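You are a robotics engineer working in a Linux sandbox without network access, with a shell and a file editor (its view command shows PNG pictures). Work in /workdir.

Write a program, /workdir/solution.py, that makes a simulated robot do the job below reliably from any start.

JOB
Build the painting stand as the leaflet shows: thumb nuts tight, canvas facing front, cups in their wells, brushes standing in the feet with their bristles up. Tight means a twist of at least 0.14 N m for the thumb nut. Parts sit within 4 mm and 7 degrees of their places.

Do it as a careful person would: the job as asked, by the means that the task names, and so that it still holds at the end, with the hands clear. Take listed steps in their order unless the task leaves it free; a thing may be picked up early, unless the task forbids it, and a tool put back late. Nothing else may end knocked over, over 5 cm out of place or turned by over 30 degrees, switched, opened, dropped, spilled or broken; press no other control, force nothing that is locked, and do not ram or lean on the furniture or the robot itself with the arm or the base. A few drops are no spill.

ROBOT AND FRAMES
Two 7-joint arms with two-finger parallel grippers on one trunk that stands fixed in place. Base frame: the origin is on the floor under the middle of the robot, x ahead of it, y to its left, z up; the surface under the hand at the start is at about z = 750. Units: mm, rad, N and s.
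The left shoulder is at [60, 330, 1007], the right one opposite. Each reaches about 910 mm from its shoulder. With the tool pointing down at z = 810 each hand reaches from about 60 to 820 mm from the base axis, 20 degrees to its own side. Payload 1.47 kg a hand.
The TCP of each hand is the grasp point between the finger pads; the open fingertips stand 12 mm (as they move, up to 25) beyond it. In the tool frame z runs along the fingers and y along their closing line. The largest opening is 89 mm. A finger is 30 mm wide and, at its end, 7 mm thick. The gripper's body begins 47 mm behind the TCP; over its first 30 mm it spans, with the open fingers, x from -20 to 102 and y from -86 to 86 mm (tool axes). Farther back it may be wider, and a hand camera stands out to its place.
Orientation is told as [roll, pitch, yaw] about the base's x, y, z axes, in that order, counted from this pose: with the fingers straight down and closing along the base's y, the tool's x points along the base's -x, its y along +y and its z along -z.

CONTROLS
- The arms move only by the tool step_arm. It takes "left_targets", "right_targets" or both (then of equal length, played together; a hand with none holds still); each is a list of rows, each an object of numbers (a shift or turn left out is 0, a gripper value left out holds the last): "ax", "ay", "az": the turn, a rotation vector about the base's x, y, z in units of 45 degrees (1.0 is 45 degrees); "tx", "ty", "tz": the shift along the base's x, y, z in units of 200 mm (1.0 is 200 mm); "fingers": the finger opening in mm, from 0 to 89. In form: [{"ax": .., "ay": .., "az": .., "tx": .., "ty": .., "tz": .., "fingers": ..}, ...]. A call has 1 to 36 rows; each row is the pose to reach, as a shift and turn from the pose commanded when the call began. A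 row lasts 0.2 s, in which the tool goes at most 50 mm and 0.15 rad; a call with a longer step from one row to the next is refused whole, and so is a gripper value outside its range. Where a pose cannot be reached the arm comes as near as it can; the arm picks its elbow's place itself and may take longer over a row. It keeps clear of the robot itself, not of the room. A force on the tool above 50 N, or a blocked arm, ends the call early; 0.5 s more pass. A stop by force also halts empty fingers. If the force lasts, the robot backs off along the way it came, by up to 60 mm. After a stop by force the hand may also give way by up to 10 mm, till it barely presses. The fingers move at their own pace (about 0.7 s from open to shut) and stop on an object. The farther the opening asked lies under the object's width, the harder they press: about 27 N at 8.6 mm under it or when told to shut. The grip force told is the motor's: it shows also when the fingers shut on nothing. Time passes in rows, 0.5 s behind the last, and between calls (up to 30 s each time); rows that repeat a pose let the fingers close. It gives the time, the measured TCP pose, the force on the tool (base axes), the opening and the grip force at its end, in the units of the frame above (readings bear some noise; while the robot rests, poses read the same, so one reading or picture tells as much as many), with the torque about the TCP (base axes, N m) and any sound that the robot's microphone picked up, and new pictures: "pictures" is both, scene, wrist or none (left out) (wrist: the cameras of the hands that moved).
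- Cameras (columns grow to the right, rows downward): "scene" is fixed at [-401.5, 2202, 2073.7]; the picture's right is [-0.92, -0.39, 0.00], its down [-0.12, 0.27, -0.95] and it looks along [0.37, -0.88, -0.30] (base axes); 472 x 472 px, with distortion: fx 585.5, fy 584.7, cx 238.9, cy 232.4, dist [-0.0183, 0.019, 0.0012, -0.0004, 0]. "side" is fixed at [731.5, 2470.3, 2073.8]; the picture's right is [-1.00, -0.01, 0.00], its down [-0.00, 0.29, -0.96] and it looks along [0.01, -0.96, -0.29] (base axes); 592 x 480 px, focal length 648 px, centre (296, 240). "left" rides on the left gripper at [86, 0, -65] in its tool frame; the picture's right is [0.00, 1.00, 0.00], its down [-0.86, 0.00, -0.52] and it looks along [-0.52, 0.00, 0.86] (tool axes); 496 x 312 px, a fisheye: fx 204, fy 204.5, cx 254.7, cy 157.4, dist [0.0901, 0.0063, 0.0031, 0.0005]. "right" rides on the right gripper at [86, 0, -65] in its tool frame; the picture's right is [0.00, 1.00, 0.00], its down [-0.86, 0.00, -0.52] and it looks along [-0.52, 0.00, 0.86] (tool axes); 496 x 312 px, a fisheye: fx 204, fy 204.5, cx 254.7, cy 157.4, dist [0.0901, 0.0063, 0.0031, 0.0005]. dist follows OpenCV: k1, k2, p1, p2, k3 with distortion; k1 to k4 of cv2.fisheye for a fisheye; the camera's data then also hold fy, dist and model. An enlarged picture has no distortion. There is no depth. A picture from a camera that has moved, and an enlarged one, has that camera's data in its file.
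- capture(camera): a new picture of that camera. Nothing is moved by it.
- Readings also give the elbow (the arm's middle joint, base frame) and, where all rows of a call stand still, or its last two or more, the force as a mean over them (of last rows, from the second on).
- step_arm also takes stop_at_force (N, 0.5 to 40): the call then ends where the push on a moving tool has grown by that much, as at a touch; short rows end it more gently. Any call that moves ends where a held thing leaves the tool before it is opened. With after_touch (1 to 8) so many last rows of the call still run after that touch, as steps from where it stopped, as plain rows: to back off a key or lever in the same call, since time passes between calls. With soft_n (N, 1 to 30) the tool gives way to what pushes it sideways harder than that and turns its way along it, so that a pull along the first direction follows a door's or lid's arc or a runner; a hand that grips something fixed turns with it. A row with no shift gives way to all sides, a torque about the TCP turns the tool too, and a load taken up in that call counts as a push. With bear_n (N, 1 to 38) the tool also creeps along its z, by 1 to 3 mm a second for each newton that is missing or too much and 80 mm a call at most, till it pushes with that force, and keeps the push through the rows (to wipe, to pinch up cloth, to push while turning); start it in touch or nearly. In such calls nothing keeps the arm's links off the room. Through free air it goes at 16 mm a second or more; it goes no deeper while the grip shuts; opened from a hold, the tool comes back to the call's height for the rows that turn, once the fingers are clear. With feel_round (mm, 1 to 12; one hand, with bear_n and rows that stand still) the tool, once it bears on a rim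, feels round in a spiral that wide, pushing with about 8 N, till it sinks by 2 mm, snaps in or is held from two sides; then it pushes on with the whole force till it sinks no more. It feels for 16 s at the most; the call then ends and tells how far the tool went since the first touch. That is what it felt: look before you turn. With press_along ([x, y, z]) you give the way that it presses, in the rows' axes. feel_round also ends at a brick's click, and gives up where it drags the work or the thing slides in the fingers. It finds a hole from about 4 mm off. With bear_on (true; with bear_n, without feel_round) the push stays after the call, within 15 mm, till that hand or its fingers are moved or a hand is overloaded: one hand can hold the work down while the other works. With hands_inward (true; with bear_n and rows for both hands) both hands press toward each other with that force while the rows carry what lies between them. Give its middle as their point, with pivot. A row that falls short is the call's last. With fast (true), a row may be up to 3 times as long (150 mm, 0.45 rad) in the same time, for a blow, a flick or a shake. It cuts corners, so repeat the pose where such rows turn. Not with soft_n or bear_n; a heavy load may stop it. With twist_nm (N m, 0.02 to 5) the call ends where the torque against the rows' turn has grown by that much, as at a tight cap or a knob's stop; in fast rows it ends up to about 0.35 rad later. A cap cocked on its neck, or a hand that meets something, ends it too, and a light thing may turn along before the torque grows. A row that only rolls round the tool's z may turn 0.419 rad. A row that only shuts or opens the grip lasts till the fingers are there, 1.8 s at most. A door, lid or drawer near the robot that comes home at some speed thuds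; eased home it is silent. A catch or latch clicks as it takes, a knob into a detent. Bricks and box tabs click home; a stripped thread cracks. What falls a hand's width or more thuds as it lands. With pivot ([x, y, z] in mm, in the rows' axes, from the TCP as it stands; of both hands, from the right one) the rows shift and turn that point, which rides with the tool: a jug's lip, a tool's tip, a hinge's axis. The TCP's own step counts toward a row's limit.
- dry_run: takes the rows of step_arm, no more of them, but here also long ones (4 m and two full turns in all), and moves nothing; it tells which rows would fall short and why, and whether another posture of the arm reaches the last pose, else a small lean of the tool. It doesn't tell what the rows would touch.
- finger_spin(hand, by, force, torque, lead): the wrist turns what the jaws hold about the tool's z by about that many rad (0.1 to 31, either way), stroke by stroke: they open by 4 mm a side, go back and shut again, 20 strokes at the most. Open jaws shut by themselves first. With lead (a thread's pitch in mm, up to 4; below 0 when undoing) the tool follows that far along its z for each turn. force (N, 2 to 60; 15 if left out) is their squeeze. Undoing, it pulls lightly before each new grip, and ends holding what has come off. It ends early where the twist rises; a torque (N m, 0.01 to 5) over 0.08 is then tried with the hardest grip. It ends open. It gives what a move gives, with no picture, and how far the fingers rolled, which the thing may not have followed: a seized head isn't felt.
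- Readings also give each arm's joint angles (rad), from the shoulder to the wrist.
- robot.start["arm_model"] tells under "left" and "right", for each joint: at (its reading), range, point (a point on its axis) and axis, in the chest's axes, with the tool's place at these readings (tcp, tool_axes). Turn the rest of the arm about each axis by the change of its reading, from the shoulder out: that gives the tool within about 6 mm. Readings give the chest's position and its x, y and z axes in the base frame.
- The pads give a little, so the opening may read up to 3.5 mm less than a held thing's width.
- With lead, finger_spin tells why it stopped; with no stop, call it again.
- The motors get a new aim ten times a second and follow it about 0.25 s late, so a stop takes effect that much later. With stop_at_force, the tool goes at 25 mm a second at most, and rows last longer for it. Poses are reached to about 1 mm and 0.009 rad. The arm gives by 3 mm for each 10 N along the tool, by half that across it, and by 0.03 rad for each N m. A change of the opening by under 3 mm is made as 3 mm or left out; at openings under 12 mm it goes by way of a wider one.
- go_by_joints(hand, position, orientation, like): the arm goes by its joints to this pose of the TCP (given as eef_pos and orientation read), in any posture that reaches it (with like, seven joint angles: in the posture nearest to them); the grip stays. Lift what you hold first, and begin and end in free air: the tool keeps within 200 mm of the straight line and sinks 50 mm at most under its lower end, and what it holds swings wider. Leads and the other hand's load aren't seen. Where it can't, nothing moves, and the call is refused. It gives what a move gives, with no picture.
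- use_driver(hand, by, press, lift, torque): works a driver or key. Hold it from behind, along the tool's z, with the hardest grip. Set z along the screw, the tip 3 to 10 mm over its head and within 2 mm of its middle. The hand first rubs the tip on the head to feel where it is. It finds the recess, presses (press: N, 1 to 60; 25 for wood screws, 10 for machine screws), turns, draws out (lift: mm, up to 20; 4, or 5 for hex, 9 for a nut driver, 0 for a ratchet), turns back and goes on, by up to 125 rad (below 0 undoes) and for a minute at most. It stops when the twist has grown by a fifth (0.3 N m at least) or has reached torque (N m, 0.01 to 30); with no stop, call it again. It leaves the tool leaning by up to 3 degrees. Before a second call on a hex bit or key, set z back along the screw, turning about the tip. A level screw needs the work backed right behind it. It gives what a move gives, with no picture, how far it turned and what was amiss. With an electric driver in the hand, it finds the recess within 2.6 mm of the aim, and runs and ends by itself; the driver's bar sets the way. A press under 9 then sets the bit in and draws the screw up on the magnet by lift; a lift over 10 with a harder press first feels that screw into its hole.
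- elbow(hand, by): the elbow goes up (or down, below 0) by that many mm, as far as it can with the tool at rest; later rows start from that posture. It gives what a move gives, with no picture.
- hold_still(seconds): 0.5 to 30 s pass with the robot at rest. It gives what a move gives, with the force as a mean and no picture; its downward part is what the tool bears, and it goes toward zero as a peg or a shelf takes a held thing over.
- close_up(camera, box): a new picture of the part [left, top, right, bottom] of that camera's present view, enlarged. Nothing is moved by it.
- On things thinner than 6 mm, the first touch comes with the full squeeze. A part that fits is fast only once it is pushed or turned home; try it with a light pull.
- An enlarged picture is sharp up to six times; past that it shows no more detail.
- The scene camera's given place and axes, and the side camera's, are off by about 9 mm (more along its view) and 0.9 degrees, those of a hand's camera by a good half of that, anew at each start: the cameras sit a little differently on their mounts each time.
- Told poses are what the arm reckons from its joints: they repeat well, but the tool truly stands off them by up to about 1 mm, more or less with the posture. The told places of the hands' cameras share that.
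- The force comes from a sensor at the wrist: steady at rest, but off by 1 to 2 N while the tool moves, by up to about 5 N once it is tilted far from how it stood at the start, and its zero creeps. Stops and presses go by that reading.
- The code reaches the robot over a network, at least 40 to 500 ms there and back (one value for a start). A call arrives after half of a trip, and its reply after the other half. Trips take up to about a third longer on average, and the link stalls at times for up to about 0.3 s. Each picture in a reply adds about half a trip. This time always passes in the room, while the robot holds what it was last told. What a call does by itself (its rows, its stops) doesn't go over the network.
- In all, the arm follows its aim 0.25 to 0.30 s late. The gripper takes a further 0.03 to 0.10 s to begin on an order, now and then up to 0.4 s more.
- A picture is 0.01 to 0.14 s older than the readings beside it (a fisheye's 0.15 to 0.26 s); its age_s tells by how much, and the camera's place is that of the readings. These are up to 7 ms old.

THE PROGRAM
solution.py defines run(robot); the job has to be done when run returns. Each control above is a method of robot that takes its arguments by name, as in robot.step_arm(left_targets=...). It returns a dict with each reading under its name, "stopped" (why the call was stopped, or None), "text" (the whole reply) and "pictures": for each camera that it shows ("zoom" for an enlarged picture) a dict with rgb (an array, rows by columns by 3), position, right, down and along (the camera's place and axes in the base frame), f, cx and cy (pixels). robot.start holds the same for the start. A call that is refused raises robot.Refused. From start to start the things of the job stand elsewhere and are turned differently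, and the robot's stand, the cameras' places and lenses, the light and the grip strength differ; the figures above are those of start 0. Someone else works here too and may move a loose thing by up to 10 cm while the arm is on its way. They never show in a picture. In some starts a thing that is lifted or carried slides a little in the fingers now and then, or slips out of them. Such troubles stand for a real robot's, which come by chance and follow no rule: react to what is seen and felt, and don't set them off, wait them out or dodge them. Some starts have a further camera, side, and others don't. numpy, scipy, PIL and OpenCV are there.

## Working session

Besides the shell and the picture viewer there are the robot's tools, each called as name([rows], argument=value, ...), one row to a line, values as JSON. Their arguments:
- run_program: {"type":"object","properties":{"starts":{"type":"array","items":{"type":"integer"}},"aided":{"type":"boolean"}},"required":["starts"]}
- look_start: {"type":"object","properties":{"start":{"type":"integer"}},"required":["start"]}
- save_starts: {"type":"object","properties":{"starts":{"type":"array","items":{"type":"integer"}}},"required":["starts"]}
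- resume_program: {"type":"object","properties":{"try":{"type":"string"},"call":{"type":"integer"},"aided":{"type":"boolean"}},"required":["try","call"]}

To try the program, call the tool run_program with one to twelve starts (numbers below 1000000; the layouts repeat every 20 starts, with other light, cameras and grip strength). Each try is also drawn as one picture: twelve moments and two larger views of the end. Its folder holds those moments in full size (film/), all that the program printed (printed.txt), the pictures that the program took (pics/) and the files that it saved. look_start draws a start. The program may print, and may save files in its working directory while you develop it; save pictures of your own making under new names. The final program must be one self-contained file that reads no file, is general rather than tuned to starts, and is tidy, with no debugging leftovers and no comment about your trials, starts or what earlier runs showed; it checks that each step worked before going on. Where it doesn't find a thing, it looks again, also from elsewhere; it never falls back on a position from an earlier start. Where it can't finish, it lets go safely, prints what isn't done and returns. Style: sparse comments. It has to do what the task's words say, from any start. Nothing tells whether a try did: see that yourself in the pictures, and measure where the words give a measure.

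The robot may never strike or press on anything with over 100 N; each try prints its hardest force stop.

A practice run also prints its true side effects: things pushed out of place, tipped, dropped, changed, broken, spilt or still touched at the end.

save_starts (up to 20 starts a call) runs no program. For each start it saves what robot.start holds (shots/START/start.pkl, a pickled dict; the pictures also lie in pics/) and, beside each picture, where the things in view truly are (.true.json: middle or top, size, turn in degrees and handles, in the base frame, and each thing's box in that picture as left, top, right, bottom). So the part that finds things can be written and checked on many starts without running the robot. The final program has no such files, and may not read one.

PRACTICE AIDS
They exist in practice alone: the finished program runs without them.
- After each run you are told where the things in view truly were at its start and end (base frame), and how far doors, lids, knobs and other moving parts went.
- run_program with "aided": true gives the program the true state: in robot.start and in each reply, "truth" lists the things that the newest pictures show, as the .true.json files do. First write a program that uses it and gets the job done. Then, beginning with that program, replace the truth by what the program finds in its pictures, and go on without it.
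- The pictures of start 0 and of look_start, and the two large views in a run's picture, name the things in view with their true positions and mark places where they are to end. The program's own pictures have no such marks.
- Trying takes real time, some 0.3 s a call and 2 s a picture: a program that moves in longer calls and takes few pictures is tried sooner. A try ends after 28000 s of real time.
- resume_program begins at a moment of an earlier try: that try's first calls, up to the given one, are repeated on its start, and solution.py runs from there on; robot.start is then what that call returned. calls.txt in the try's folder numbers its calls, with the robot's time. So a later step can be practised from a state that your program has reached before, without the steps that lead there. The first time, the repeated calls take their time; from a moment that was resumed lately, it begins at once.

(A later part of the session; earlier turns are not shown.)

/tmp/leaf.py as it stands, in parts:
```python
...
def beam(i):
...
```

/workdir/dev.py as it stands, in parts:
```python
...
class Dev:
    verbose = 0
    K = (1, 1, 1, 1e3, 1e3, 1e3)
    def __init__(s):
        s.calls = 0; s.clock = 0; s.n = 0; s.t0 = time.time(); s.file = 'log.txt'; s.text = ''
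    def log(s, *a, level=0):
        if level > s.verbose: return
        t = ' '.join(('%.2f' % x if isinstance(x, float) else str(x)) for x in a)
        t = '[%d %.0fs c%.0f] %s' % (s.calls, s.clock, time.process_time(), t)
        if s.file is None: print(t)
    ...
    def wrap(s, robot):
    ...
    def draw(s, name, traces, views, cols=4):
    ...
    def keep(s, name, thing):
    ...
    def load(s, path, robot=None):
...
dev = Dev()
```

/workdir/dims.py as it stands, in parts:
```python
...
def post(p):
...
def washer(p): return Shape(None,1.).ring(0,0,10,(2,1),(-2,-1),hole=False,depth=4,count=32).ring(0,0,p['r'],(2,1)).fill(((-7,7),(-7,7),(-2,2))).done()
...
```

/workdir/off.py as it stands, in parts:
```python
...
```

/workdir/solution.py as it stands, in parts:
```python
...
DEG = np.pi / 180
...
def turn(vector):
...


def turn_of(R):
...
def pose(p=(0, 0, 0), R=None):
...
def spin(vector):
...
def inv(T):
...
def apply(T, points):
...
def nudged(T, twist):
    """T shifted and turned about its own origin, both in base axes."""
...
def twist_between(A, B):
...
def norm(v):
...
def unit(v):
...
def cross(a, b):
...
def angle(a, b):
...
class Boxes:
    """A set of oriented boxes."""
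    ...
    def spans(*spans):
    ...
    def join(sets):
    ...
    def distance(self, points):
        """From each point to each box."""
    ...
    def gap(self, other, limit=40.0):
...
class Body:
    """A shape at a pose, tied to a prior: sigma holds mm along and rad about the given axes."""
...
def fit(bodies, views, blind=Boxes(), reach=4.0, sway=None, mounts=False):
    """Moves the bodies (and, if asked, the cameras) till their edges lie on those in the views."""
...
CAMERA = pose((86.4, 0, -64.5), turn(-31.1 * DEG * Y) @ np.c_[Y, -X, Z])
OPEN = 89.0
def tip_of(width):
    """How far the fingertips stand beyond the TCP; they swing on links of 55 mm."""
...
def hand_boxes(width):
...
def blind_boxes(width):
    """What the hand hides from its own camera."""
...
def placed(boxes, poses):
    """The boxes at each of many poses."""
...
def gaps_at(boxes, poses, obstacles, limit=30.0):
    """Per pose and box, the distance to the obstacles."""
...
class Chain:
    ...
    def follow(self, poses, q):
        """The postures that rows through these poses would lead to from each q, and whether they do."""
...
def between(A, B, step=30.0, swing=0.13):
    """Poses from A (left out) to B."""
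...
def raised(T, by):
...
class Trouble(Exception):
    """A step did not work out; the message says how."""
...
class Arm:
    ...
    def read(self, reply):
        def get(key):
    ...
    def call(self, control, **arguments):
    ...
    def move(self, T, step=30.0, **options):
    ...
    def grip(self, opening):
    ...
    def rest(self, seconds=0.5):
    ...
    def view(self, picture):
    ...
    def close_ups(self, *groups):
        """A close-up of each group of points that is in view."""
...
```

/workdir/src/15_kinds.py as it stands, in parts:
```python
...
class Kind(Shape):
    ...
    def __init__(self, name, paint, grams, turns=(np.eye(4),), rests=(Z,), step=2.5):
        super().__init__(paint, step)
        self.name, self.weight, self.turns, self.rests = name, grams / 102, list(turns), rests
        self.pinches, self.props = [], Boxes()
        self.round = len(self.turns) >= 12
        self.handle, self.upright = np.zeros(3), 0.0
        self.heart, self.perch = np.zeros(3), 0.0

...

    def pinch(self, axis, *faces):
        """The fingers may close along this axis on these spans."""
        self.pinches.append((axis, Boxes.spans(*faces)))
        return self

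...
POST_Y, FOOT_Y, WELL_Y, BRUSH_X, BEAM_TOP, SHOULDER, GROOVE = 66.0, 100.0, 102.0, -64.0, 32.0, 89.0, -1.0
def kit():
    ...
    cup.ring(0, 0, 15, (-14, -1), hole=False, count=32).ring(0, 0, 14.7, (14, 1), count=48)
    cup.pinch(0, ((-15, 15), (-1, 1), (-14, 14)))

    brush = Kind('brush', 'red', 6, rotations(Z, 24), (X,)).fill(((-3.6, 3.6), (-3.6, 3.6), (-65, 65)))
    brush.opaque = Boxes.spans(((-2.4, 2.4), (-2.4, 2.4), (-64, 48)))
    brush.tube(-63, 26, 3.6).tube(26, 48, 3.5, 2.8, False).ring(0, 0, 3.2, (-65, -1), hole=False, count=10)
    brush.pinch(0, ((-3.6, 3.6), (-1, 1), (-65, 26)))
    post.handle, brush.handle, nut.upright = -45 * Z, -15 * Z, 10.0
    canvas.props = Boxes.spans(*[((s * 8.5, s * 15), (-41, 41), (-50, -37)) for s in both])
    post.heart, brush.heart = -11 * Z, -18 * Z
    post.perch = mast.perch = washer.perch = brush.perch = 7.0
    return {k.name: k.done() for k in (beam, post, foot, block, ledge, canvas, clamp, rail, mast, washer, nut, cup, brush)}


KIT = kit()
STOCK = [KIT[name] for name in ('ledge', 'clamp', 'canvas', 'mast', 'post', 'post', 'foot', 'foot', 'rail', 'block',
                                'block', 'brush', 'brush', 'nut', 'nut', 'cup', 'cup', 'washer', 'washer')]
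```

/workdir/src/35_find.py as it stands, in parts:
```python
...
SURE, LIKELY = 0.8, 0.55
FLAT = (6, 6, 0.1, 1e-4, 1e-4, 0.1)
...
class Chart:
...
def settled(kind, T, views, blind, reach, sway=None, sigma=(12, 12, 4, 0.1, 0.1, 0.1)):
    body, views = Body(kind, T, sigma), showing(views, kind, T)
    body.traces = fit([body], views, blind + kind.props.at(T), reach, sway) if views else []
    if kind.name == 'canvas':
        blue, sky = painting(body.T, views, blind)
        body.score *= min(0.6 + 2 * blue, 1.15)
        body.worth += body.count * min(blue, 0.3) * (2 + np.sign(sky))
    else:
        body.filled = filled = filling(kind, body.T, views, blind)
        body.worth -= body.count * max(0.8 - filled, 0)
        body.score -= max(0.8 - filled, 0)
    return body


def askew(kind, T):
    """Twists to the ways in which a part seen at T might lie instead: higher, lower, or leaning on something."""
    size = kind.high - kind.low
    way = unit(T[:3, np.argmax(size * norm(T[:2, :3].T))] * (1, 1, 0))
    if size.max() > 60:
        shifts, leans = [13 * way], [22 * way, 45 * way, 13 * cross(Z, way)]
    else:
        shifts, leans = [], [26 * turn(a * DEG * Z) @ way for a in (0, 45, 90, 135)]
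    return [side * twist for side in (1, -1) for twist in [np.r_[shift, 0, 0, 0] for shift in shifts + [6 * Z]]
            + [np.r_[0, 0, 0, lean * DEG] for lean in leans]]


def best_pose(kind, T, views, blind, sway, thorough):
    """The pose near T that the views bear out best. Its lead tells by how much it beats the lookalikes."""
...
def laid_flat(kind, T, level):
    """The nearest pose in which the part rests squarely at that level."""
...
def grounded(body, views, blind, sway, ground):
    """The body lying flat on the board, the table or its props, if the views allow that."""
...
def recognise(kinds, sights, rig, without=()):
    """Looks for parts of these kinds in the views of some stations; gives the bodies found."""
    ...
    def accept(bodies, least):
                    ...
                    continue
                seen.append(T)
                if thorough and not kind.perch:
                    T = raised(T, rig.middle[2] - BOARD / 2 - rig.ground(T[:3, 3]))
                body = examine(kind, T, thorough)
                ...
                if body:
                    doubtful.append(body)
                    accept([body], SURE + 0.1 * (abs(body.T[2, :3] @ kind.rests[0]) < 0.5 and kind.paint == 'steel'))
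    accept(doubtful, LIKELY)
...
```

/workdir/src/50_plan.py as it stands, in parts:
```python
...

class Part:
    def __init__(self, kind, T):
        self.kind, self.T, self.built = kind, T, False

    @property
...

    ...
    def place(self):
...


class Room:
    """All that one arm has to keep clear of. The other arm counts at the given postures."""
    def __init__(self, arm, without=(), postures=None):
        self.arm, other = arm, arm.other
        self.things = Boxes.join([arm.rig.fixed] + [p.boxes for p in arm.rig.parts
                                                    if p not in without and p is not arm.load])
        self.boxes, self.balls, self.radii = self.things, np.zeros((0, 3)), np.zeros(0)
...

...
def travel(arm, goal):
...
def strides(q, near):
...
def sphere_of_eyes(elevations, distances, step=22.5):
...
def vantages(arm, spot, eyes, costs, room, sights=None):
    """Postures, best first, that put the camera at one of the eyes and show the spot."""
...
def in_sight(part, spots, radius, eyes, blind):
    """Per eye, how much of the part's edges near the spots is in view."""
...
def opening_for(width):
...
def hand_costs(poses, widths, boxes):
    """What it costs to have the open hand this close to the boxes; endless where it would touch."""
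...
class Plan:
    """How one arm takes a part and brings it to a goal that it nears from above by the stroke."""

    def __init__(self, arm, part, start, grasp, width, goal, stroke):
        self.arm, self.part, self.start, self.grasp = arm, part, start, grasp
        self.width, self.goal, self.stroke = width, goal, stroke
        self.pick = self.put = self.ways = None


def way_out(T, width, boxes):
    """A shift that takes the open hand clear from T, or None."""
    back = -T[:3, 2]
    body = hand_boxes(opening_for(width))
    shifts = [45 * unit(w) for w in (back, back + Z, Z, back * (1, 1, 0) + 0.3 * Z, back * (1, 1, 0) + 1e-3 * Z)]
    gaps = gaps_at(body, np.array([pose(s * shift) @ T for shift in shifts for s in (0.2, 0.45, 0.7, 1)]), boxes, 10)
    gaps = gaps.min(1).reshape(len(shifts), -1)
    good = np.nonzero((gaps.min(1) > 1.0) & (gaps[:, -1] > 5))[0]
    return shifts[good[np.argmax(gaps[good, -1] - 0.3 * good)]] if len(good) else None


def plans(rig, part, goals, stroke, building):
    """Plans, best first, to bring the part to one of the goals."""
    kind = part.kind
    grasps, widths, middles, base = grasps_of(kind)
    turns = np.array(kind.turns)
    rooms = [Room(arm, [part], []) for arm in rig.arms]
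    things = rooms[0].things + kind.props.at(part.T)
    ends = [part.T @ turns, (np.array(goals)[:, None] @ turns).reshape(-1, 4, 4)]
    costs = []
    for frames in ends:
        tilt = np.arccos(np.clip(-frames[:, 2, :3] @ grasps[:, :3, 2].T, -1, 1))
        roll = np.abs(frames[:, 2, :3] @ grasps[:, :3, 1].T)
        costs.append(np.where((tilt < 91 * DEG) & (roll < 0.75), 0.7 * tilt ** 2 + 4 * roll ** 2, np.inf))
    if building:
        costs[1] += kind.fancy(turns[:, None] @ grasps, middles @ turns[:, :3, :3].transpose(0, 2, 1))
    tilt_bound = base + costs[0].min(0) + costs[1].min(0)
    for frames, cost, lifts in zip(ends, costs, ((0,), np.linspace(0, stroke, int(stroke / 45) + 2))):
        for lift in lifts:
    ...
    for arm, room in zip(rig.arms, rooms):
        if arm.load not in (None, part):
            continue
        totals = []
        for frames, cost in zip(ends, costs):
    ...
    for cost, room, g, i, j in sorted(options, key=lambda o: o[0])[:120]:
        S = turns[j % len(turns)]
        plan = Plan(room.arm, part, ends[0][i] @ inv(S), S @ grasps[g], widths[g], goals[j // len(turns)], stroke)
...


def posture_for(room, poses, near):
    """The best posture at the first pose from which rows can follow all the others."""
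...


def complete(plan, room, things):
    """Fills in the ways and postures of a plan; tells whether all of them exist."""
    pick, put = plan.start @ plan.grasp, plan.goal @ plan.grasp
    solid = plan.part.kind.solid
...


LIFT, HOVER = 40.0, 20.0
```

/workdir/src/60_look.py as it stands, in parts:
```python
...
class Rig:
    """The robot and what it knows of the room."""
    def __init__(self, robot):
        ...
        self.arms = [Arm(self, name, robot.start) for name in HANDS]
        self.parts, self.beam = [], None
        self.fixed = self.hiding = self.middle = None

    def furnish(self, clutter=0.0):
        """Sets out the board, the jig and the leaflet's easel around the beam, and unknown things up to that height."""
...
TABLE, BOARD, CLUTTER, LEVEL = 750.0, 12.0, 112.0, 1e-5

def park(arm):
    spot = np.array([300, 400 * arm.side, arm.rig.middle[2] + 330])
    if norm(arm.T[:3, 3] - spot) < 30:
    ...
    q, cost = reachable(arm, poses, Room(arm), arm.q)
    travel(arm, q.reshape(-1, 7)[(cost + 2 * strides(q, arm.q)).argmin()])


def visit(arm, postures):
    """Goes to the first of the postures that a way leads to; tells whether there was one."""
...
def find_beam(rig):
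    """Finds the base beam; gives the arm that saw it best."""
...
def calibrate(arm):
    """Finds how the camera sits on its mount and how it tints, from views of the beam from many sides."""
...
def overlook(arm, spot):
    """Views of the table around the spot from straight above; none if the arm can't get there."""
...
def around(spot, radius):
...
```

View /workdir/v/a.png

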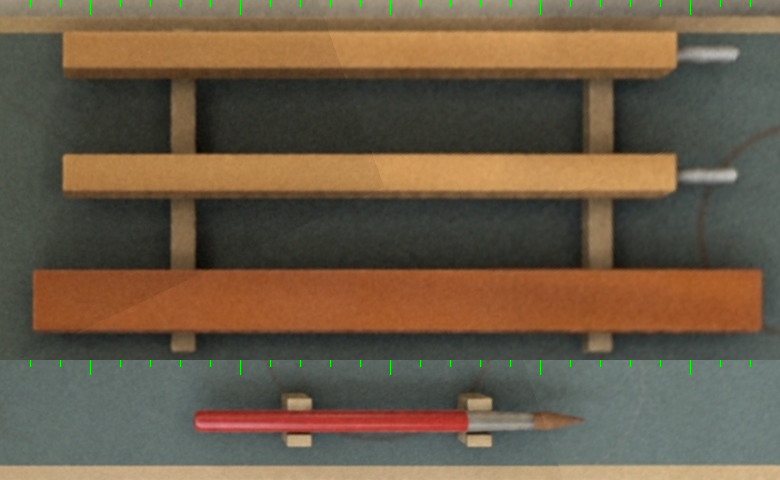

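```bash
cd /workdir && python3 - <<'EOF'
p='/workdir/src/15_kinds.py';s=open(p).read()
s=s.replace("""    canvas.props = Boxes.spans(*[((s * 8.5, s * 15), (-41, 41), (-50, -37)) for s in both])
""","""    canvas.props = Boxes.spans(*[((-41, 41), (s * 8.5, s * 15), (-50, -37)) for s in both])
    post.props = mast.props = Boxes.spans(*[((s * 64, s * 75), (-24, 24), (-13, -5)) for s in both])
    brush.props = Boxes.spans(*[((s * 25, s * 35), (-9.5, 9.5), (-10, 3)) for s in both])
    washer.props = Boxes.spans(((-4, 4), (-4, 4), (-9, -2)))
""")
s=s.replace('''    def pinch(self''','''    def way(self, T):
        """The level direction in which it is longest at this pose."""
        return unit(T[:3, np.argmax((self.high - self.low) * norm(T[:2, :3].T))] * (1, 1, 0))

    def props_at(self, T):
        way = self.way(T)
        return self.props.at(pose(T[:3, 3], np.c_[way, cross(Z, way), Z]))

    def pinch(self''')
open(p,'w').write(s)

p='/workdir/src/35_find.py';s=open(p).read()
s=s.replace("blind + kind.props.at(T)","blind + kind.props_at(T)")
s=s.replace("""    size = kind.high - kind.low
    way = unit(T[:3, np.argmax(size * norm(T[:2, :3].T))] * (1, 1, 0))
    if size.max() > 60:""","""    way = kind.way(T)
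    if (kind.high - kind.low).max() > 60:""")
s=s.replace("""                    accept([body], SURE + 0.1 * (abs(body.T[2, :3] @ kind.rests[0]) < 0.5 and kind.paint == 'steel'))""","""                    odd = kind.paint == 'steel' and abs(body.T[2, 2]) < 0.5 or kind.name == 'block' and not body.flat
                    accept([body], SURE + 0.1 * odd)""")
open(p,'w').write(s)

p='/workdir/src/50_plan.py';s=open(p).read()
s=s.replace('''    def __init__(self, kind, T):
        self.kind, self.T, self.built = kind, T, False
''','''    """A part where it was last seen. It is sure if no other way of lying suits the pictures."""

    def __init__(self, kind, T):
        self.kind, self.T, self.lift = kind, T, LIFT
        self.built = self.flat = self.sure = self.inspected = False

    def found_at(self, body):
        self.T, self.flat = body.T, body.flat
        self.sure = body.score > SURE and body.lead > 0.05 * body.count
''').replace("class Part:\n","LIFT, HOVER = 40.0, 20.0\n\n\nclass Part:\n")
s=s[:s.rindex("\n\nLIFT, HOVER")]
s=s.replace("Boxes.join([arm.rig.fixed] + [p.boxes for p in arm.rig.parts\n                                                    if p not in without and p is not arm.load])",
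 "Boxes.join([arm.rig.fixed, arm.rig.props]\n                                 + [p.boxes for p in arm.rig.parts if p not in without and p is not arm.load])")
s=s.replace('''    """How one arm takes a part and brings it to a goal that it nears from above by the stroke."""

    def __init__(self, arm, part, start, grasp, width, goal, stroke):
        self.arm, self.part, self.start, self.grasp = arm, part, start, grasp
        self.width, self.goal, self.stroke = width, goal, stroke
        self.pick = self.put = self.ways = None
''','''    """How one arm takes a part and brings it to a goal that it nears from above by the stroke."""

    def __init__(self, arm, part, start, grasp, width, goal, stroke):
        self.arm, self.part, self.start, self.grasp = arm, part, start, grasp
        self.width, self.goal, self.stroke = width, goal, stroke
        self.pick = self.pick_way = self.put = self.put_way = None

    def can_pick(self, room):
        at = self.start @ self.grasp
        self.pick_way = self.way_out(room, self.start, self.part.lift)
        if self.pick_way is not None:
            self.pick = posture_for(room, [pose(self.pick_way) @ at, at, raised(at, self.part.lift)], self.arm.q)
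        return self.pick is not None

    def can_put(self, room, near):
        at = self.goal @ self.grasp
        self.put, self.put_way = None, self.way_out(room, self.goal, self.stroke + HOVER)
        if self.put_way is not None:
            hover = pose(self.goal[:3, :3] @ self.part.kind.aside) @ raised(at, self.stroke + HOVER)
            self.put = posture_for(room, [hover, raised(at, self.stroke), at, pose(self.put_way) @ at], near)
        return self.put is not None

    def way_out(self, room, T, rise):
        """A shift that takes the open hand clear of the part at T, if the hand can also rise with it from there."""
        at = T @ self.grasp
        sweep = np.array([at] + between(at, raised(at, rise), 15))
        if not np.isfinite(hand_costs(sweep, np.full(len(sweep), self.width), room.things)).all():
            return None
        back = -at[:3, 2]
        shifts = [45 * unit(w) for w in (back, back + Z, Z, back * (1, 1, 0) + 0.3 * Z, back * (1, 1, 0) + 1e-3 * Z)]
        poses = np.array([pose(s * shift) @ at for shift in shifts for s in (0.2, 0.45, 0.7, 1)])
        gaps = gaps_at(hand_boxes(opening_for(self.width)), poses, room.things + self.part.kind.solid.at(T), 10)
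        gaps = gaps.min(1).reshape(len(shifts), -1)
        good = np.nonzero((gaps.min(1) > 1.0) & (gaps[:, -1] > 5))[0]
        return shifts[good[np.argmax(gaps[good, -1] - 0.3 * good)]] if len(good) else None
''')
i,j=s.index("\ndef way_out(T"),s.index("def plans(")
s=s[:i]+"\n"+s[j:]
s=s.replace('''def plans(rig, part, goals, stroke, building):
    """Plans, best first, to bring the part to one of the goals."""''','''def best_plan(rig, part, goal, stroke=0.0):
    """The best plan to bring the part to the goal, which is a seat if it has a stroke; or None."""''')
s=s.replace("things = rooms[0].things + kind.props.at(part.T)","things = rooms[0].things").replace("(np.array(goals)[:, None] @ turns).reshape(-1, 4, 4)]","goal @ turns]").replace("    if building:\n","    if stroke:\n")
s=s.replace("""        if arm.load not in (None, part):
            continue
""","")
i=s.index("        S = turns[j % len(turns)]");j=s.index("def posture_for")
s=s[:i]+'''        plan = Plan(room.arm, part, ends[0][i] @ inv(turns[j]), turns[j] @ grasps[g], widths[g], goal, stroke)
        if plan.can_pick(room) and plan.can_put(room, plan.pick):
            plan.cost = cost
            dev.log('plan', kind.name, room.arm.name, 'cost %.2f base %.2f' % (cost, base[g]), 'touch', (middles[g] @ turns[j][:3, :3].T).round(), 'w', widths[g], 'pick z', (plan.start @ plan.grasp)[:3, 2], 'put z', (plan.goal @ plan.grasp)[:3, 2], 'x', (plan.goal @ plan.grasp)[:3, 0])
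            return plan
    return None


'''+s[j:]
s=s[:s.index("\n\ndef complete(")]
open(p,'w').write(s)
p='/workdir/src/15_kinds.py';s=open(p).read()
s=s.replace("self.heart, self.perch = np.zeros(3), 0.0","self.heart, self.aside, self.perch = np.zeros(3), np.zeros(3), 0.0")
s=s.replace("post.heart, brush.heart = -11 * Z, -18 * Z","post.heart, brush.heart, canvas.aside = -11 * Z, -18 * Z, -16 * X")
open(p,'w').write(s)

p='/workdir/src/60_look.py';s=open(p).read()
s=s.replace("self.parts, self.beam = [], None","self.parts, self.beam, self.props = [], None, Boxes()")
s=s.replace('''def park(arm):
''','''def open_up(arm):
    """Opens the empty hand as far as there is room, which clears its camera's view."""
    boxes = Room(arm).boxes
    for opening in (OPEN, 60.0, 40.0):
        if opening > arm.width + 8 and hand_boxes(opening).at(arm.T).gap(boxes) > 5:
            arm.grip(opening)


def park(arm):
''')
s=s.replace("""    travel(arm, q.reshape(-1, 7)[(cost + 2 * strides(q, arm.q)).argmin()])
""","""    travel(arm, q.reshape(-1, 7)[(cost + 2 * strides(q, arm.q)).argmin()])
    open_up(arm)
""")
s+='''

def nearest_first(rig, spot):
    return sorted(rig.arms, key=lambda arm: norm(arm.chain.point[0] - spot))


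def search(rig, kinds, spots):
    """Looks from above at one spot after another till parts of all these kinds are found; gives the kinds still missing."""
    kinds, sights = list(kinds), []
    for group in spots:
        for spot in group:
            for arm in nearest_first(rig, spot):
                park(arm.other)
                sights.append(overlook(arm, spot))
                if sights[-1]:
                    break
        dev.keep('survey', (rig, sights))
        for body in recognise(kinds, sights, rig):
            part = Part(body.shape, body.T)
            part.found_at(body)
            rig.parts.append(part)
            kinds.remove(part.kind)
            dev.log('found', part.kind.name, part.place, body.T[2, :3], body.score, body.lead / body.count, part.flat, part.sure)
            if body.flat and apply(body.T, part.kind.solid.corners())[:, 2].min() > rig.middle[2] + part.kind.perch - 3:
                rig.props += part.kind.props_at(part.T)
        if not kinds:
            break
    return kinds


def whole_table(rig):
    return [[rig.middle + (x, y, 0) for x, y in group] for group in (
        ((0, 130), (0, 390), (0, -130), (0, -390)), ((170, -220), (170, -430)), ((170, 430), (-110, 250), (-110, -250)))]


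def close_looks(rig, part, count=2):
    """Close-ups of a part from sides that show its outline and its holes."""
    spot, views, ways = part.place.copy(), [], []
    eyes = spot + sphere_of_eyes((35, 55, 80), (150 + 0.6 * norm(part.kind.high),))
    rims = apply(part.T, part.kind.table[part.kind.table[:, 13] > 0, :3])
    cost = np.zeros(len(eyes))
    for spots, radius in ((spot[None], 999), (rims, 1.5)) if len(rims) else ((spot[None], 999),):
        seen = in_sight(part, spots, radius, eyes, rig.blind(part))
        cost -= np.log((seen + 1) / (seen.max() + 1))
    for arm in nearest_first(rig, spot):
        if len(ways) < count:
            park(arm.other)
        while len(ways) < count:
            sameness = sum(4 * np.maximum(unit(eyes - spot) @ way - 0.6, 0) for way in ways)
            if not visit(arm, vantages(arm, spot, eyes, cost + sameness, Room(arm), part.boxes.corners())):
                break
            views += arm.close_ups(np.r_[part.boxes.corners(), around(spot, 35)])
            ways.append(unit(apply(arm.T, CAMERA[:3, 3]) - spot))
    return views


def inspect(rig, part):
    """Takes a close look at how a loose part lies; tells whether it is there."""
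    views, blind = close_looks(rig, part), rig.blind(part)
    body = best_pose(part.kind, part.T, views, blind, (0.8, 0.003), True)
    body = grounded(body, views, blind, (0.8, 0.003), rig.ground)
    dev.draw('inspect', body.traces, views)
    dev.log('inspect', part.kind.name, twist_between(part.T, body.T) * dev.K, body.score, body.lead / (body.count + 1), body.flat)
    if body.score > LIKELY:
        part.found_at(body)
        part.sure = part.inspected = True
    return body.score > LIKELY
'''
open(p,'w').write(s)
EOF
cat > src/70_act.py <<'EOF'


# ---------------------------------------------------------------- handling

class Lost(Trouble):
    """A part is not where it was thought to be."""

    def __init__(self, part, how):
        super().__init__(f'the {part.kind.name} {how}')
        self.part = part


def check_grip(plan):
    arm = plan.arm
    if arm.width < plan.width - 4.5:
        arm.load = None
        raise Lost(plan.part, 'is not between the fingers')


def take(plan):
    """Looks at the part once more from just before it, grips it and lifts it."""
    arm, part, rig = plan.arm, plan.part, plan.arm.rig
    park(arm.other)
    travel(arm, plan.pick)
    open_up(arm)
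    touch = apply(plan.start @ plan.grasp, tip_of(plan.width) * Z)
    views = arm.close_ups(np.r_[part.boxes.corners(), around(touch, 30)], around(touch, 22))
    sigma = (3, 3, 0.2, 0.001, 0.001, 0.03) if part.flat else (3, 3, 2, 0.03, 0.03, 0.03)
    body = settled(part.kind, plan.start, views, rig.blind(part), 5, None, sigma)
    dev.draw('take', body.traces, views)
    dev.log('take', part.kind.name, twist_between(plan.start, body.T) * dev.K, body.score)
    if body.score < (0.35 if part.inspected else 0.6):
        part.sure = False
        raise Lost(part, 'is not where it was') if part.inspected or body.score < 0.3 else Trouble(f'the {part.kind.name} lies askew')
    part.T = plan.start = body.T
    at = part.T @ plan.grasp
    if hand_boxes(opening_for(plan.width)).at(at).gap(Room(arm, [part]).things) < -0.7:
        raise Trouble(f'there is no room to grip the {part.kind.name} there')
    arm.rows([pose(plan.pick_way) @ at] * 2, fingers=opening_for(plan.width))
    arm.move(pose(0.4 * plan.pick_way) @ at, 12)
    stopped = arm.move(at, stop_at_force=7)
    dev.log('down', stopped and stopped[:20], twist_between(at, arm.T) * dev.K, arm.force)
    part.sure = part.inspected = False
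    if norm(arm.T[:3, 3] - at[:3, 3]) > 2.5:
        arm.move(pose(plan.pick_way) @ at)
        raise Trouble(f'the fingers met something on their way to the {part.kind.name}')
    arm.grip(max(plan.width - 9, 0))
    dev.log('gripped', arm.width, arm.force, arm.torque)
    if not plan.width - 4.5 < arm.width < plan.width + 2.5:
        arm.grip(max(arm.width, plan.width) + 10)
        arm.move(pose(plan.pick_way) @ at)
        raise Trouble(f'the fingers did not close on the {part.kind.name} as they should')
    arm.load, arm.hold = part, inv(arm.T) @ part.T
    arm.hold[1, 3] = inv(plan.grasp)[1, 3]
    stopped = arm.move(raised(arm.aim, part.lift), 15)
    part.lift, part.flat = LIFT, False
    dev.log('lifted', stopped, arm.width, arm.force, arm.torque)
    check_grip(plan)


def watch(arm, hosts, spots, postures):
    """Brings the other hand's camera to where it shows the spots best; tells whether it could."""
    rig, other = arm.rig, arm.other
    spot = spots.mean(0)
    eyes = spot + sphere_of_eyes((15, 30, 48), np.array([160, 230]) + 0.3 * norm(spots - spot).max())
    room = Room(other, postures=postures)
    eyes = eyes[room.boxes.distance(eyes).min(1) > 35]
    hand = hand_boxes(arm.width).at(arm.T)
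    cost = norm(eyes - spot) / 150 + 0.001 * norm(eyes - other.chain.point[0])
    for group in ([arm.load], hosts):
        seen = sum(in_sight(p, spots, 30, eyes, rig.blind(p) + hand) for p in group)
        cost -= 1.5 * np.log((seen + 1) / (seen.max() + 1))
    own = unit(spot - apply(arm.T, CAMERA[:3, 3]))
    ways = unit(spot - eyes)
    cost += 2 * (ways @ own) ** 2 + 1.5 * (unit(ways[:, :2]) @ own[:2]) ** 2
    return visit(other, vantages(other, spot, eyes, cost, room, spots))


def both_views(arm, groups, watched):
    views = arm.close_ups(*groups)
    if arm.station:
        arm.station.firm = True
    if watched:
        views += arm.other.close_ups(*groups)
        if arm.other.station:
            arm.other.station.firm = False
            arm.other.station.blind = blind_boxes(arm.other.width).at(arm.other.T) + hand_boxes(arm.width).at(arm.T)
    return views


def fit_with(hosts, body, views, blind, reach):
    """Fits a body together with the built parts that it goes with; gives their bodies."""
    bodies = [Body(p.kind, p.T, (1.5, 1.5, 1.5) + ((LEVEL, LEVEL) if p.kind.name == 'beam' else (0.001, 0.001)) + (0.003,))
              for p in hosts]
    body.traces = fit([body] + bodies, views, blind, reach, (1.5, 0.003))
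    return bodies


def shift_stand(rig, hosts, bodies, spot):
    """Takes the hosts to be where they were seen, and the rest of the stand along with them."""
    seen = [(host, body) for host, body in zip(hosts, bodies) if body.score > 0.45]
    if seen:
        shift = np.mean([apply(body.T @ inv(host.T), spot) - spot for host, body in seen], 0)
        for part in rig.parts:
            if part.built:
                part.T = next((body.T for host, body in seen if host is part), pose(shift) @ part.T)


def measure(arm, hosts, spots, watched, reach):
    """Finds how the held part sits in the fingers and where its hosts stand; tells whether it saw the part."""
    rig, part = arm.rig, arm.load
    groups = [around(spot, 22) for spot in spots] + [np.r_[part.boxes.corners(), around(spots.mean(0), 60)]]
    views, blind = both_views(arm, groups, watched), rig.blind(part, *hosts)

    def held_at(hold):
        return Body(part.kind, arm.T @ hold, (2, 0.4, 2, 0.005, 0.03, 0.005), arm.T[:3, :3])

    held = held_at(arm.hold)
    bodies = fit_with(hosts, held, views, blind, reach)
    if held.score < 0.7:
        pads = pose((tip_of(arm.width) - 10) * Z)
        slides = [pads @ pose((x, 0, z), turn(t * Y)) @ inv(pads) for x, z, t in itertools.product((0, -7, 7), (0, -7, 7), (0,))]
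        slides += [pads @ spin(t * Y) @ inv(pads) for t in (-0.3, -0.18, -0.07, 0.07, 0.18, 0.3)]
        rivals = [held_at(slide @ arm.hold) for slide in slides]
        for rival in rivals:
            fit([rival], views, rig.blind(part), 6)
        rival = held_at(inv(arm.T) @ max(rivals, key=lambda b: b.worth).T)
        others = fit_with(hosts, rival, views, blind, 3)
        dev.log('slid?', held.score, rival.score)
        if rival.score > held.score + 0.05:
            held, bodies = rival, others
    dev.draw('measure', held.traces, views, len(groups))
    dev.log('measure', *[f'{p.kind.name} {(twist_between(p.T, b.T) * dev.K).round(1)} {b.score:.2f}' for p, b in zip([part] + hosts, [held] + bodies)], (views[-1].station.sway * dev.K).round(1) if watched else '')
    shift_stand(rig, hosts, bodies, spots.mean(0))
    if held.score > 0.4:
        part.T, arm.hold = held.T, inv(arm.T) @ held.T
    return held.score > 0.4


def lower(arm, depth, force):
    """Lowers the tool by that much, or till it is stopped; tells whether it was."""
    arm.rest()
    return bool(arm.move(raised(arm.aim, -depth), 10, stop_at_force=force))


def wiggle(arm, radius, force=4):
    """Leans lightly on the held part while it circles."""
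    rows = [pose(radius * min((k + 2) / 10, 1) * np.array([np.cos(1.1 * k), np.sin(1.1 * k), 0])) @ arm.aim for k in range(14)]
    arm.rows(rows + [arm.aim] * 2, bear_n=force, press_along=[0, 0, -1])


def let_go(plan):
    arm = plan.arm
    if arm.width < opening_for(plan.width) - 3:
        arm.grip(opening_for(plan.width))
    arm.load = None
    arm.move(pose(plan.put_way) @ arm.aim, 12)
    open_up(arm)


def free_spots(rig, part, T):
    """Poses like T at which the part would rest on a clear piece of the board, the handiest first."""
    others = Boxes.join([rig.props] + [p.boxes for p in rig.parts if p is not part])
    flat = laid_flat(part.kind, T, rig.middle[2])
    poses = np.array([pose(np.r_[rig.middle[:2] + (x, y) - flat[:2, 3], 0]) @ flat
                      for x in range(-100, 101, 20) for y in range(-380, 381, 20)])
    corners = placed(part.kind.solid, poses).corners().reshape(len(poses), -1, 3)[..., :2] - rig.middle[:2]
    gaps = gaps_at(part.kind.solid, poses, others, 60).min(1)
    cost = norm(poses[:, :2, 3] - (450, 0)) / 6 - gaps
    cost[(gaps < 14) | (np.abs(corners) > (118, 405)).any((1, 2))] = np.inf
    while np.isfinite(cost).any():
        best = poses[cost.argmin()]
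        cost[norm(poses[:, :2, 3] - best[:2, 3]) < 50] = np.inf
        yield best


def set_down(plan):
    """Puts the held part on the board at the plan's goal."""
    arm, part, rig = plan.arm, plan.part, plan.arm.rig
    travel(arm, plan.put)
    check_grip(plan)
    measure(arm, [], part.place[None], False, 5)
    arm.move(raised(plan.goal, 6) @ inv(arm.hold))
    lower(arm, 10, 3)
    let_go(plan)
    views = arm.close_ups(np.r_[part.boxes.corners(), around(part.place, 30)])
    body = settled(part.kind, laid_flat(part.kind, part.T, rig.middle[2]), views, rig.blind(part), 5, None, FLAT)
    dev.draw('set_down', body.traces, views)
    dev.log('set down', twist_between(plan.goal, body.T) * dev.K, body.score)
    part.T, part.flat, part.sure = body.T, True, body.score > 0.6


def put_aside(plan):
    """Takes the held part away from the stand and lays it on the board as it lay before."""
    arm, part, rig = plan.arm, plan.part, plan.arm.rig
    if norm(part.place[:2] - plan.goal[:2, 3]) < 30:
        arm.move(raised(arm.aim, max(plan.goal[2, 3] + plan.stroke + HOVER - part.place[2], 0)), 8)
    park(arm.other)
    room = Room(arm, [part], [])
    for yaw in (0, 90, -90, 180):
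        for goal in itertools.islice(free_spots(rig, part, spin(yaw * DEG * Z) @ plan.start), 8):
            aside = Plan(arm, part, plan.start, inv(arm.hold), plan.width, goal, 0.0)
            if aside.can_put(room, arm.q):
                return set_down(aside)
    raise Trouble(f'there is no place to put the {part.kind.name} down')


@functools.cache
def turns_needed(kind):
    """Per axis that can be up while the part stands, how many turns about the fingers' line bring it upright."""
    axes, size = np.r_[np.eye(3), -np.eye(3)], kind.high - kind.low
    lines = np.array([S[:3, axis] for S in kind.turns for axis, _ in kind.pinches])
    steps = {k: 0 for k in range(6) if any(S[2, :3] @ axes[k] > 0.99 for S in kind.turns)}
    for step in (1, 2):
        for a, b in itertools.product(list(steps), range(6)):
            if axes[a] @ axes[b] == 0 and np.abs(lines @ cross(axes[a], axes[b])).max() > 0.99:
                steps.setdefault(b, step)
    return [(step, axes[k]) for k, step in steps.items() if np.delete(size, k % 3).min() > 0.1 * size[k % 3]]


def detour(rig, part, goal, stroke):
    """A plan to set the part down where and how it can be taken anew for its seat, or None."""
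    lying = part.T
    for _, up in turns_needed(part.kind):
        if up @ lying[2, :3] < -0.5:
            continue
        top = lying[:3, :3] @ up
        T = spin(unit(cross(top, Z)) * angle(top, Z)) @ lying
        way = part.kind.way(T)
        spots = [free_spots(rig, part, spin((yaw * DEG - np.arctan2(way[1], way[0])) * Z) @ T)
                 for yaw in ((0,) if part.kind.round and abs(up[2]) else (90, 0, 270, 180, 45, 135))]
        for stop in itertools.islice(filter(lambda s: s is not None, itertools.chain(*itertools.zip_longest(*spots))), 12):
            part.T = stop
            onward = best_plan(rig, part, goal, stroke)
            part.T = lying
            plan = onward and best_plan(rig, part, stop)
            if plan:
                return plan
    return None
EOF
cat > src/80_job.py <<'EOF'


# ---------------------------------------------------------------- the job

class Seat:
    """A place in the stand. Its part comes down into it by the stroke, and first meets its hosts at the spots."""

    def __init__(self, rig, title, place, hosts, stroke, spots, push=5.0):
        self.rig, self.title, self.kind = rig, title, KIT[title.split()[-1]]
        self.place, self.hosts, self.stroke, self.push = np.array(place, float), hosts, stroke, push
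        self.spots, self.part = np.array(spots, float), None

    @property
    def nominal(self):
        return self.rig.beam.T @ pose(self.place)

    @property
    def parts(self):
        return [host.part for host in self.hosts]

    def frame(self, lift=0.0):
        """The part's pose that far over the seat, as the hosts really stand."""
        entry = raised(self.nominal, self.stroke)
        spots = apply(entry, self.spots)
        moves = [host.part.T @ inv(host.nominal) for host in self.hosts]
        real = np.array([apply(move, spot) for move, spot in zip(itertools.cycle(moves), spots)])
        yaw = turn_of(moves[0])[2]
        if len(moves) > 1:
            yaw = cross(unit(spots[0] - spots[1]), unit(real[0] - real[1]))[2]
        entry = nudged(entry, np.r_[0, 0, 0, 0, 0, 0 if self.kind.round else yaw])
        return pose((real - apply(entry, self.spots)).mean(0) + (lift - self.stroke) * Z) @ entry

    def height(self, part):
        return part.place[2] - self.frame()[2, 3]


def leaflet(rig):
    """The seats in the leaflet's order."""
    sides = {'left': 1, 'right': -1}
    base = Seat(rig, 'beam', (0, 0, 0), [], 0, [])
    base.part = rig.beam

    def pair(name, x, y, z, hosts, stroke, spots, **options):
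        return [Seat(rig, f'{side} {name}', (x, s * y, z), [host], stroke, spots, **options)
                for (side, s), host in zip(sides.items(), hosts)]

    def on_posts(name, x, z, stroke, bottom):
        return Seat(rig, name, (x, 0, z), posts, stroke, [(-x, s * POST_Y, bottom) for s in sides.values()], 8)

    feet = pair('foot', 0, FOOT_Y, 13, [base] * 2, 32, [(-24, 0, -13), (24, 0, -13)])
    posts = pair('post', 0, POST_Y, 117, [base] * 2, 26, [(0, 0, -111)])
    blocks = pair('block', 0, POST_Y, 47, posts, 196, [(0, 0, -15)], push=7)
    ledge = on_posts('ledge', -5.5, 69, 166, -7)
    canvas = Seat(rig, 'canvas', (-17, 0, 119 + GROOVE), [ledge], 7 - GROOVE, [(0, 66, -50), (0, -66, -50)])
    clamp = on_posts('clamp', -12.5, 176 + GROOVE, 59 - GROOVE, -7)
    rail = on_posts('rail', 0, 212, 22, -6)
    mast = Seat(rig, 'mast', (0, 0, 132), [rail], 206, [(0, 0, -120)])
    washers = pair('washer', 0, POST_Y, 220, posts, 10, [(0, 0, -2)], push=3)
    nuts = pair('nut', 0, POST_Y, 229.5, posts, 6, [(0, 0, -7.5)], push=3)
    cups = pair('cup', -6, WELL_Y, 82, [ledge] * 2, 8, [(0, 0, -14)], push=4)
    brushes = pair('brush', BRUSH_X, FOOT_Y, 75, feet, 16, [(0, 0, -65)], push=3)
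    return [*feet, *posts, *blocks, ledge, canvas, clamp, rail, mast, *washers, *nuts, *cups, *brushes]


def line_up(plan, seat, lift, watched, reach):
    """Brings the held part to that height over its seat, as exactly as the arm allows."""
    arm, part = plan.arm, plan.part
    for _ in range(3):
        measure(arm, seat.parts, apply(raised(part.T, -2), seat.spots), watched, reach)
        wanted, reach = seat.frame(lift), 1.5
        miss, askew_by = apply(wanted, seat.spots) - apply(part.T, seat.spots), twist_between(part.T, wanted)[3:]
        dev.log('off', miss.ravel(), askew_by * 1e3)
        if norm(miss[:, :2]).max() < 0.4 and norm(askew_by[:2 if part.kind.round else 3]) < 0.01:
            return
        arm.shift(wanted @ inv(arm.hold))
        check_grip(plan)


def bring_over(plan, seat):
    """Carries the part to just over its seat, with the other hand watching; tells whether that hand does."""
    arm, part = plan.arm, plan.part
    travel(arm, plan.put)
    check_grip(plan)
    measure(arm, seat.parts, apply(seat.frame(seat.stroke + HOVER / 2), seat.spots), False, 5)
    plan.goal, plan.grasp, way = seat.frame(), inv(arm.hold), plan.put_way
    seated = plan.goal @ plan.grasp
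    if hand_boxes(arm.width).at(seated).gap(Room(arm).things) < -0.5:
        raise Trouble(f'the {part.kind.name} has slid too far in the fingers')
    arm.move(raised(seated, seat.stroke + HOVER / 2), 15)
    arm.move(raised(seated, seat.stroke + 4), 15)
    path = arm.chain.follow(between(arm.T, seated) + between(seated, pose(way) @ seated), arm.q[None])[0][0]
    watched = watch(arm, seat.parts, apply(seat.frame(seat.stroke), seat.spots), [arm.q, *path])
    dev.log('watched', watched, arm.other.T[:3, 3], arm.other.T[:3, 2])
    check_grip(plan)
    line_up(plan, seat, seat.stroke + 4, watched, 3)
    return watched


def push_home(plan, seat, watched):
    """Lowers the part into its seat; where it catches, it is circled, or looked at and set right."""
    arm, part = plan.arm, plan.part
    home = seat.stroke - 1 if part.kind.name == 'nut' else 0
    best, fruitless = np.inf, 0
    while fruitless < 6:
        stopped = lower(arm, seat.height(part) - home + dev.over, seat.push + fruitless // 2)
        check_grip(plan)
        left = seat.height(part) - home
        dev.log('descent', stopped, 'left', left, arm.force, arm.torque)
        if left < 2.0:
            return
        best, fruitless = min(best, left), 0 if left < best - 3 else fruitless + 1
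        if fruitless % 2 == 0:
            wiggle(arm, 1.0 + 0.25 * fruitless)
            dev.log('wiggled', seat.height(part) - home, arm.force)
        else:
            arm.move(raised(arm.aim, 1.5))
            line_up(plan, seat, seat.height(part), watched, 4)
    raise Trouble(f'the {seat.title} does not go in')


def tighten(plan, seat):
    arm = plan.arm
    park(arm.other)
    for _ in range(3):
        reply = arm.call('finger_spin', hand=arm.name, by=25.0, torque=TWIST, lead=1.0)
        arm.aim = arm.T.copy()
        dev.log('spun', reply['stopped'], seat.height(plan.part), arm.width, reply['text'][-700:], list(reply))
        if reply['stopped']:
            return
    raise Trouble(f'the {seat.title} does not get tight')


TWIST = 0.22


def sits_in(seat, part, views):
    """Whether the views show the part in its seat. If they show it near by, it is taken to be there."""
    rig = seat.rig
    body = Body(part.kind, seat.frame(), (2, 2, 3, 0.02, 0.02, 0.02))
    bodies = fit_with(seat.parts, body, views, rig.blind(part, *seat.parts), 4)
    if body.score < 0.6:
        rival = Body(part.kind, part.T, (3, 3, 4, 0.05, 0.05, 0.05))
        others = fit_with(seat.parts, rival, views, rig.blind(part, *seat.parts), 7)
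        if rival.worth > body.worth:
            body, bodies = rival, others
    dev.draw('after', body.traces, views)
    if body.score > 0.45:
        shift_stand(rig, seat.parts, bodies, body.T[:3, 3])
        part.T = body.T
    off = twist_between(seat.frame(), body.T)
    dev.log('after', seat.title, off * dev.K, body.score, [round(float(b.score), 2) for b in bodies], apply(inv(rig.beam.T), part.place))
    return body.score > 0.45 and norm(off[:2]) < 3 and -dev.over < off[2] < 3 and norm(off[3:5 if part.kind.round else 6]) < 6 * DEG


def build_in(plan, seat):
    arm, part = plan.arm, plan.part
    watched = bring_over(plan, seat)
    push_home(plan, seat, watched)
    if part.kind.name == 'nut':
        tighten(plan, seat)
        watched = False
    let_go(plan)
    groups = np.r_[part.boxes.corners(), around(part.place, 35)], around(apply(part.T, seat.spots).mean(0), 45)
    if not sits_in(seat, part, both_views(arm, groups, watched)) and not sits_in(seat, part, close_looks(seat.rig, part)):
        part.lift = max(LIFT, seat.stroke - seat.height(part) + HOVER)
        raise Trouble(f'the {seat.title} does not sit in its place')
    seat.part, part.built = part, True


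def find_again(rig, part):
    """Forgets where the part was and searches for it, beginning there."""
    rig.parts.remove(part)
    near = np.clip(part.place, rig.middle - (110, 420, 0), rig.middle + (150, 420, 0))
    dev.log('search', part.kind.name, near)
    search(rig, [part.kind], [[near + 110 * Y, near - 110 * Y], *whole_table(rig)])


def loose_parts(rig, kind):
    """The loose parts of a kind, once it is sure how each of them lies."""
    for _ in range(4):
        parts = [p for p in rig.parts if p.kind is kind and not p.built]
        if not parts and search(rig, [kind], whole_table(rig)):
            break
        for part in parts:
            if not part.sure and not inspect(rig, part):
                find_again(rig, part)
        parts = [p for p in rig.parts if p.kind is kind and not p.built]
        if parts and all(p.sure for p in parts):
            return parts
    raise Trouble(f'no loose {kind.name} is to be found')


def fill(seat):
    """Builds a part into the seat, by way of the board if it has to be taken anew."""
    rig, trouble = seat.rig, None
    for _ in range(8):
        plan = None
        try:
            parts = loose_parts(rig, seat.kind)
            direct = filter(None, [best_plan(rig, part, seat.frame(), seat.stroke) for part in parts])
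            plan = min(direct, key=lambda p: p.cost, default=None) or next(
                filter(None, (detour(rig, part, seat.frame(), seat.stroke) for part in parts)), None)
            if plan is None:
                parts[0].sure = False
                raise Trouble(f'the {seat.kind.name} can not be gripped where it lies')
            take(plan)
            if plan.stroke:
                return build_in(plan, seat)
            set_down(plan)
        except Trouble as error:
            trouble = error
            print(f'{seat.title}: {trouble}')
            dev.log('TROUBLE', seat.title, trouble)
            recover(rig, plan, trouble)
    raise Trouble(f'the {seat.title} could not be built in: {trouble}')


def recover(rig, plan, trouble):
    """Gets the hands empty and clear, and finds a part that has got lost."""
    try:
        if plan and plan.arm.load:
            put_aside(plan)
    except Lost as loss:
        trouble = loss
    if isinstance(trouble, Lost):
        open_up(plan.arm)
        find_again(rig, trouble.part)


def run(robot):
    dev.robot = robot = dev.wrap(robot)
    rig, seats = Rig(robot), []
    try:
        first = find_beam(rig)
        seats = leaflet(rig)
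        calibrate(first)
        calibrate(first.other)
        search(rig, STOCK, whole_table(rig))
        rig.furnish()
        for seat in seats:
            dev.log('=====', seat.title)
            fill(seat)
            dev.keep(seat.title.replace(' ', '_'), (rig, seats))
    except Trouble as trouble:
        print(f'Stopped: {trouble}.')
        dev.log('STOPPED', trouble)
    for arm in rig.arms:
        try:
            park(arm)
        except Trouble as trouble:
            print(f'Not parked: {trouble}.')
    undone = [seat.title for seat in seats if seat.part is None]
    print('The stand is built.' if seats and not undone else f'Not done: {", ".join(undone) or "all of it"}.')
EOF
sed -i 's/^    verbose = 0/    verbose = 0; over = 12/' dev.py
python3 build.py && python3 -m pyflakes solution.py 2>/dev/null | head; cat > t_plan.py <<'EOF'
exec(open('/workdir/off.py').read())
import time
for i in map(int,sys.argv[1:]):
    f='/tmp/rig%d.pkl'%i
    if not os.path.exists(f):
        rig,sights=dev.load(sorted(glob.glob(f'runs/013_start{i}/k*_survey.pkl'))[-1])
        rig.beam.T=pose(rig.beam.place,turn(turn_of(rig.beam.T)[2]*Z));rig.furnish();rig.props=Boxes()
        for b in recognise(STOCK,sights,rig):
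            p=Part(b.shape,b.T);p.found_at(b);rig.parts.append(p)
            if b.flat: rig.props+=p.kind.props_at(p.T)
        os.chdir('/tmp');dev.keep('r%d'%i,rig);os.rename('k0000_r%d.pkl'%i,f);os.chdir('/workdir')
    rig=dev.load(f);dev.verbose=int(os.environ.get('V',-1));out=[]
    for seat in leaflet(rig):
        t=time.process_time();note=''
        for k in range(3):
            parts=[p for p in rig.parts if p.kind is seat.kind and not p.built]
            plan=min(filter(None,[best_plan(rig,p,seat.frame(),seat.stroke) for p in parts]),key=lambda p:p.cost,default=None)
            if plan: break
            d=next(filter(None,(detour(rig,p,seat.frame(),seat.stroke) for p in parts)),None)
            if not d: break
            d.part.T=d.goal;note+=' via%s%s'%((d.goal[:2,3]-rig.middle[:2]).round().astype(int).tolist(),d.goal[2,:3].round().astype(int).tolist())
        part=plan.part if plan else parts[0]
        part.T=seat.frame();part.built=True;seat.part=part
        out.append('%s%s %s%s'%(seat.kind.name,note,plan.arm.name[0]+'%.0f'%plan.cost if plan else 'NONE',' (%.0fs)'%(time.process_time()-t) if time.process_time()-t>6 else ''))
    print(i,', '.join(out),flush=True)
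EOF
(python3 t_plan.py 0 1 2 4 5 7 > /tmp/a.txt 2>&1 & python3 t_plan.py 9 12 13 14 18 19 > /tmp/b.txt 2>&1; wait); cat /tmp/a.txt /tmp/b.txt
```

```text
0 foot r3, foot r3, post l3, post l3, block r2, block r2, ledge l3, canvas r2, clamp r1, rail r2, mast l7, washer l4, washer l4, nut r2, nut l3, cup r4, cup r3, brush l4, brush r4
1 foot r3, foot r3, post l3, post l3, block r2, block r2, ledge l3, canvas r2, clamp r1, rail r1, mast l7, washer l4, washer r5, nut l2, nut r2, cup r3, cup r3, brush l4, brush r4
2 foot r3, foot r4, post l3, post l3, block r2, block l2, ledge l3, canvas r2, clamp r1, rail r2, mast l7, washer l4, washer r5, nut l2, nut r3, cup l5, cup r3, brush l3, brush r4
4 foot r3, foot r4, post l3, post l3, block r2, block r2, ledge r3, canvas r2, clamp r2, rail r1, mast l7, washer l4, washer r5, nut r3, nut l3, cup r3, cup r3, brush l4, brush r4
5 foot l3, foot r4, post l3, post l3, block r2, block r2, ledge l3, canvas r2, clamp r1, rail r1, mast l7, washer l5, washer r5, nut r2, nut via[-80, 180][0, 0, 1] r2, cup r3, cup r3, brush l4, brush r4
7 foot l3, foot r3, post l3, post l3, block r2, block l2, ledge l4, canvas r2, clamp r2, rail r1, mast l7, washer l4, washer l5, nut r3, nut l3, cup r3, cup r3, brush l4, brush r4
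9 foot l3, foot r3, post l3, post l4, block r2, block r2, ledge l3, canvas r3, clamp r2, rail l1, mast l7, washer l4, washer l5, nut l2, nut l2, cup l4, cup r3, brush l3, brush NONE
12 foot r3, foot r3, post l3, post l3, block r2, block r3, ledge l3, canvas r2, clamp r1, rail r1, mast l7, washer l4, washer r5, nut r2, nut l3, cup r3, cup r3, brush l4, brush r4
13 foot l3, foot via[-60, -20][1, 0, 0] r5 (12s), post l3, post l3, block r2, block r2, ledge l3, canvas r2, clamp r1, rail l2, mast l7, washer l4, washer l4, nut r2, nut l3, cup r4, cup r3, brush l4, brush r4
14 foot r3, foot via[-60, 20][1, 0, 0] r5 (11s), post l3, post l3, block l2, block r2, ledge l3, canvas r2, clamp r1, rail r1, mast l7, washer l4, washer r5, nut r2, nut l3, cup r3, cup r3, brush l4, brush r4
18 foot l3, foot l3, post l3, post l3, block r2, block r2, ledge l4, canvas r2, clamp r1, rail NONE (8s), mast l8, washer l4, washer l4, nut l2, nut l3, cup r3, cup r3, brush l4, brush r4
19 foot r3, foot r4, post l3, post l3, block r2, block r3, ledge r3, canvas r2, clamp r1, rail r1, mast l7, washer l4, washer r5, nut r3, nut l3, cup r3, cup r3, brush l4, brush r4
```

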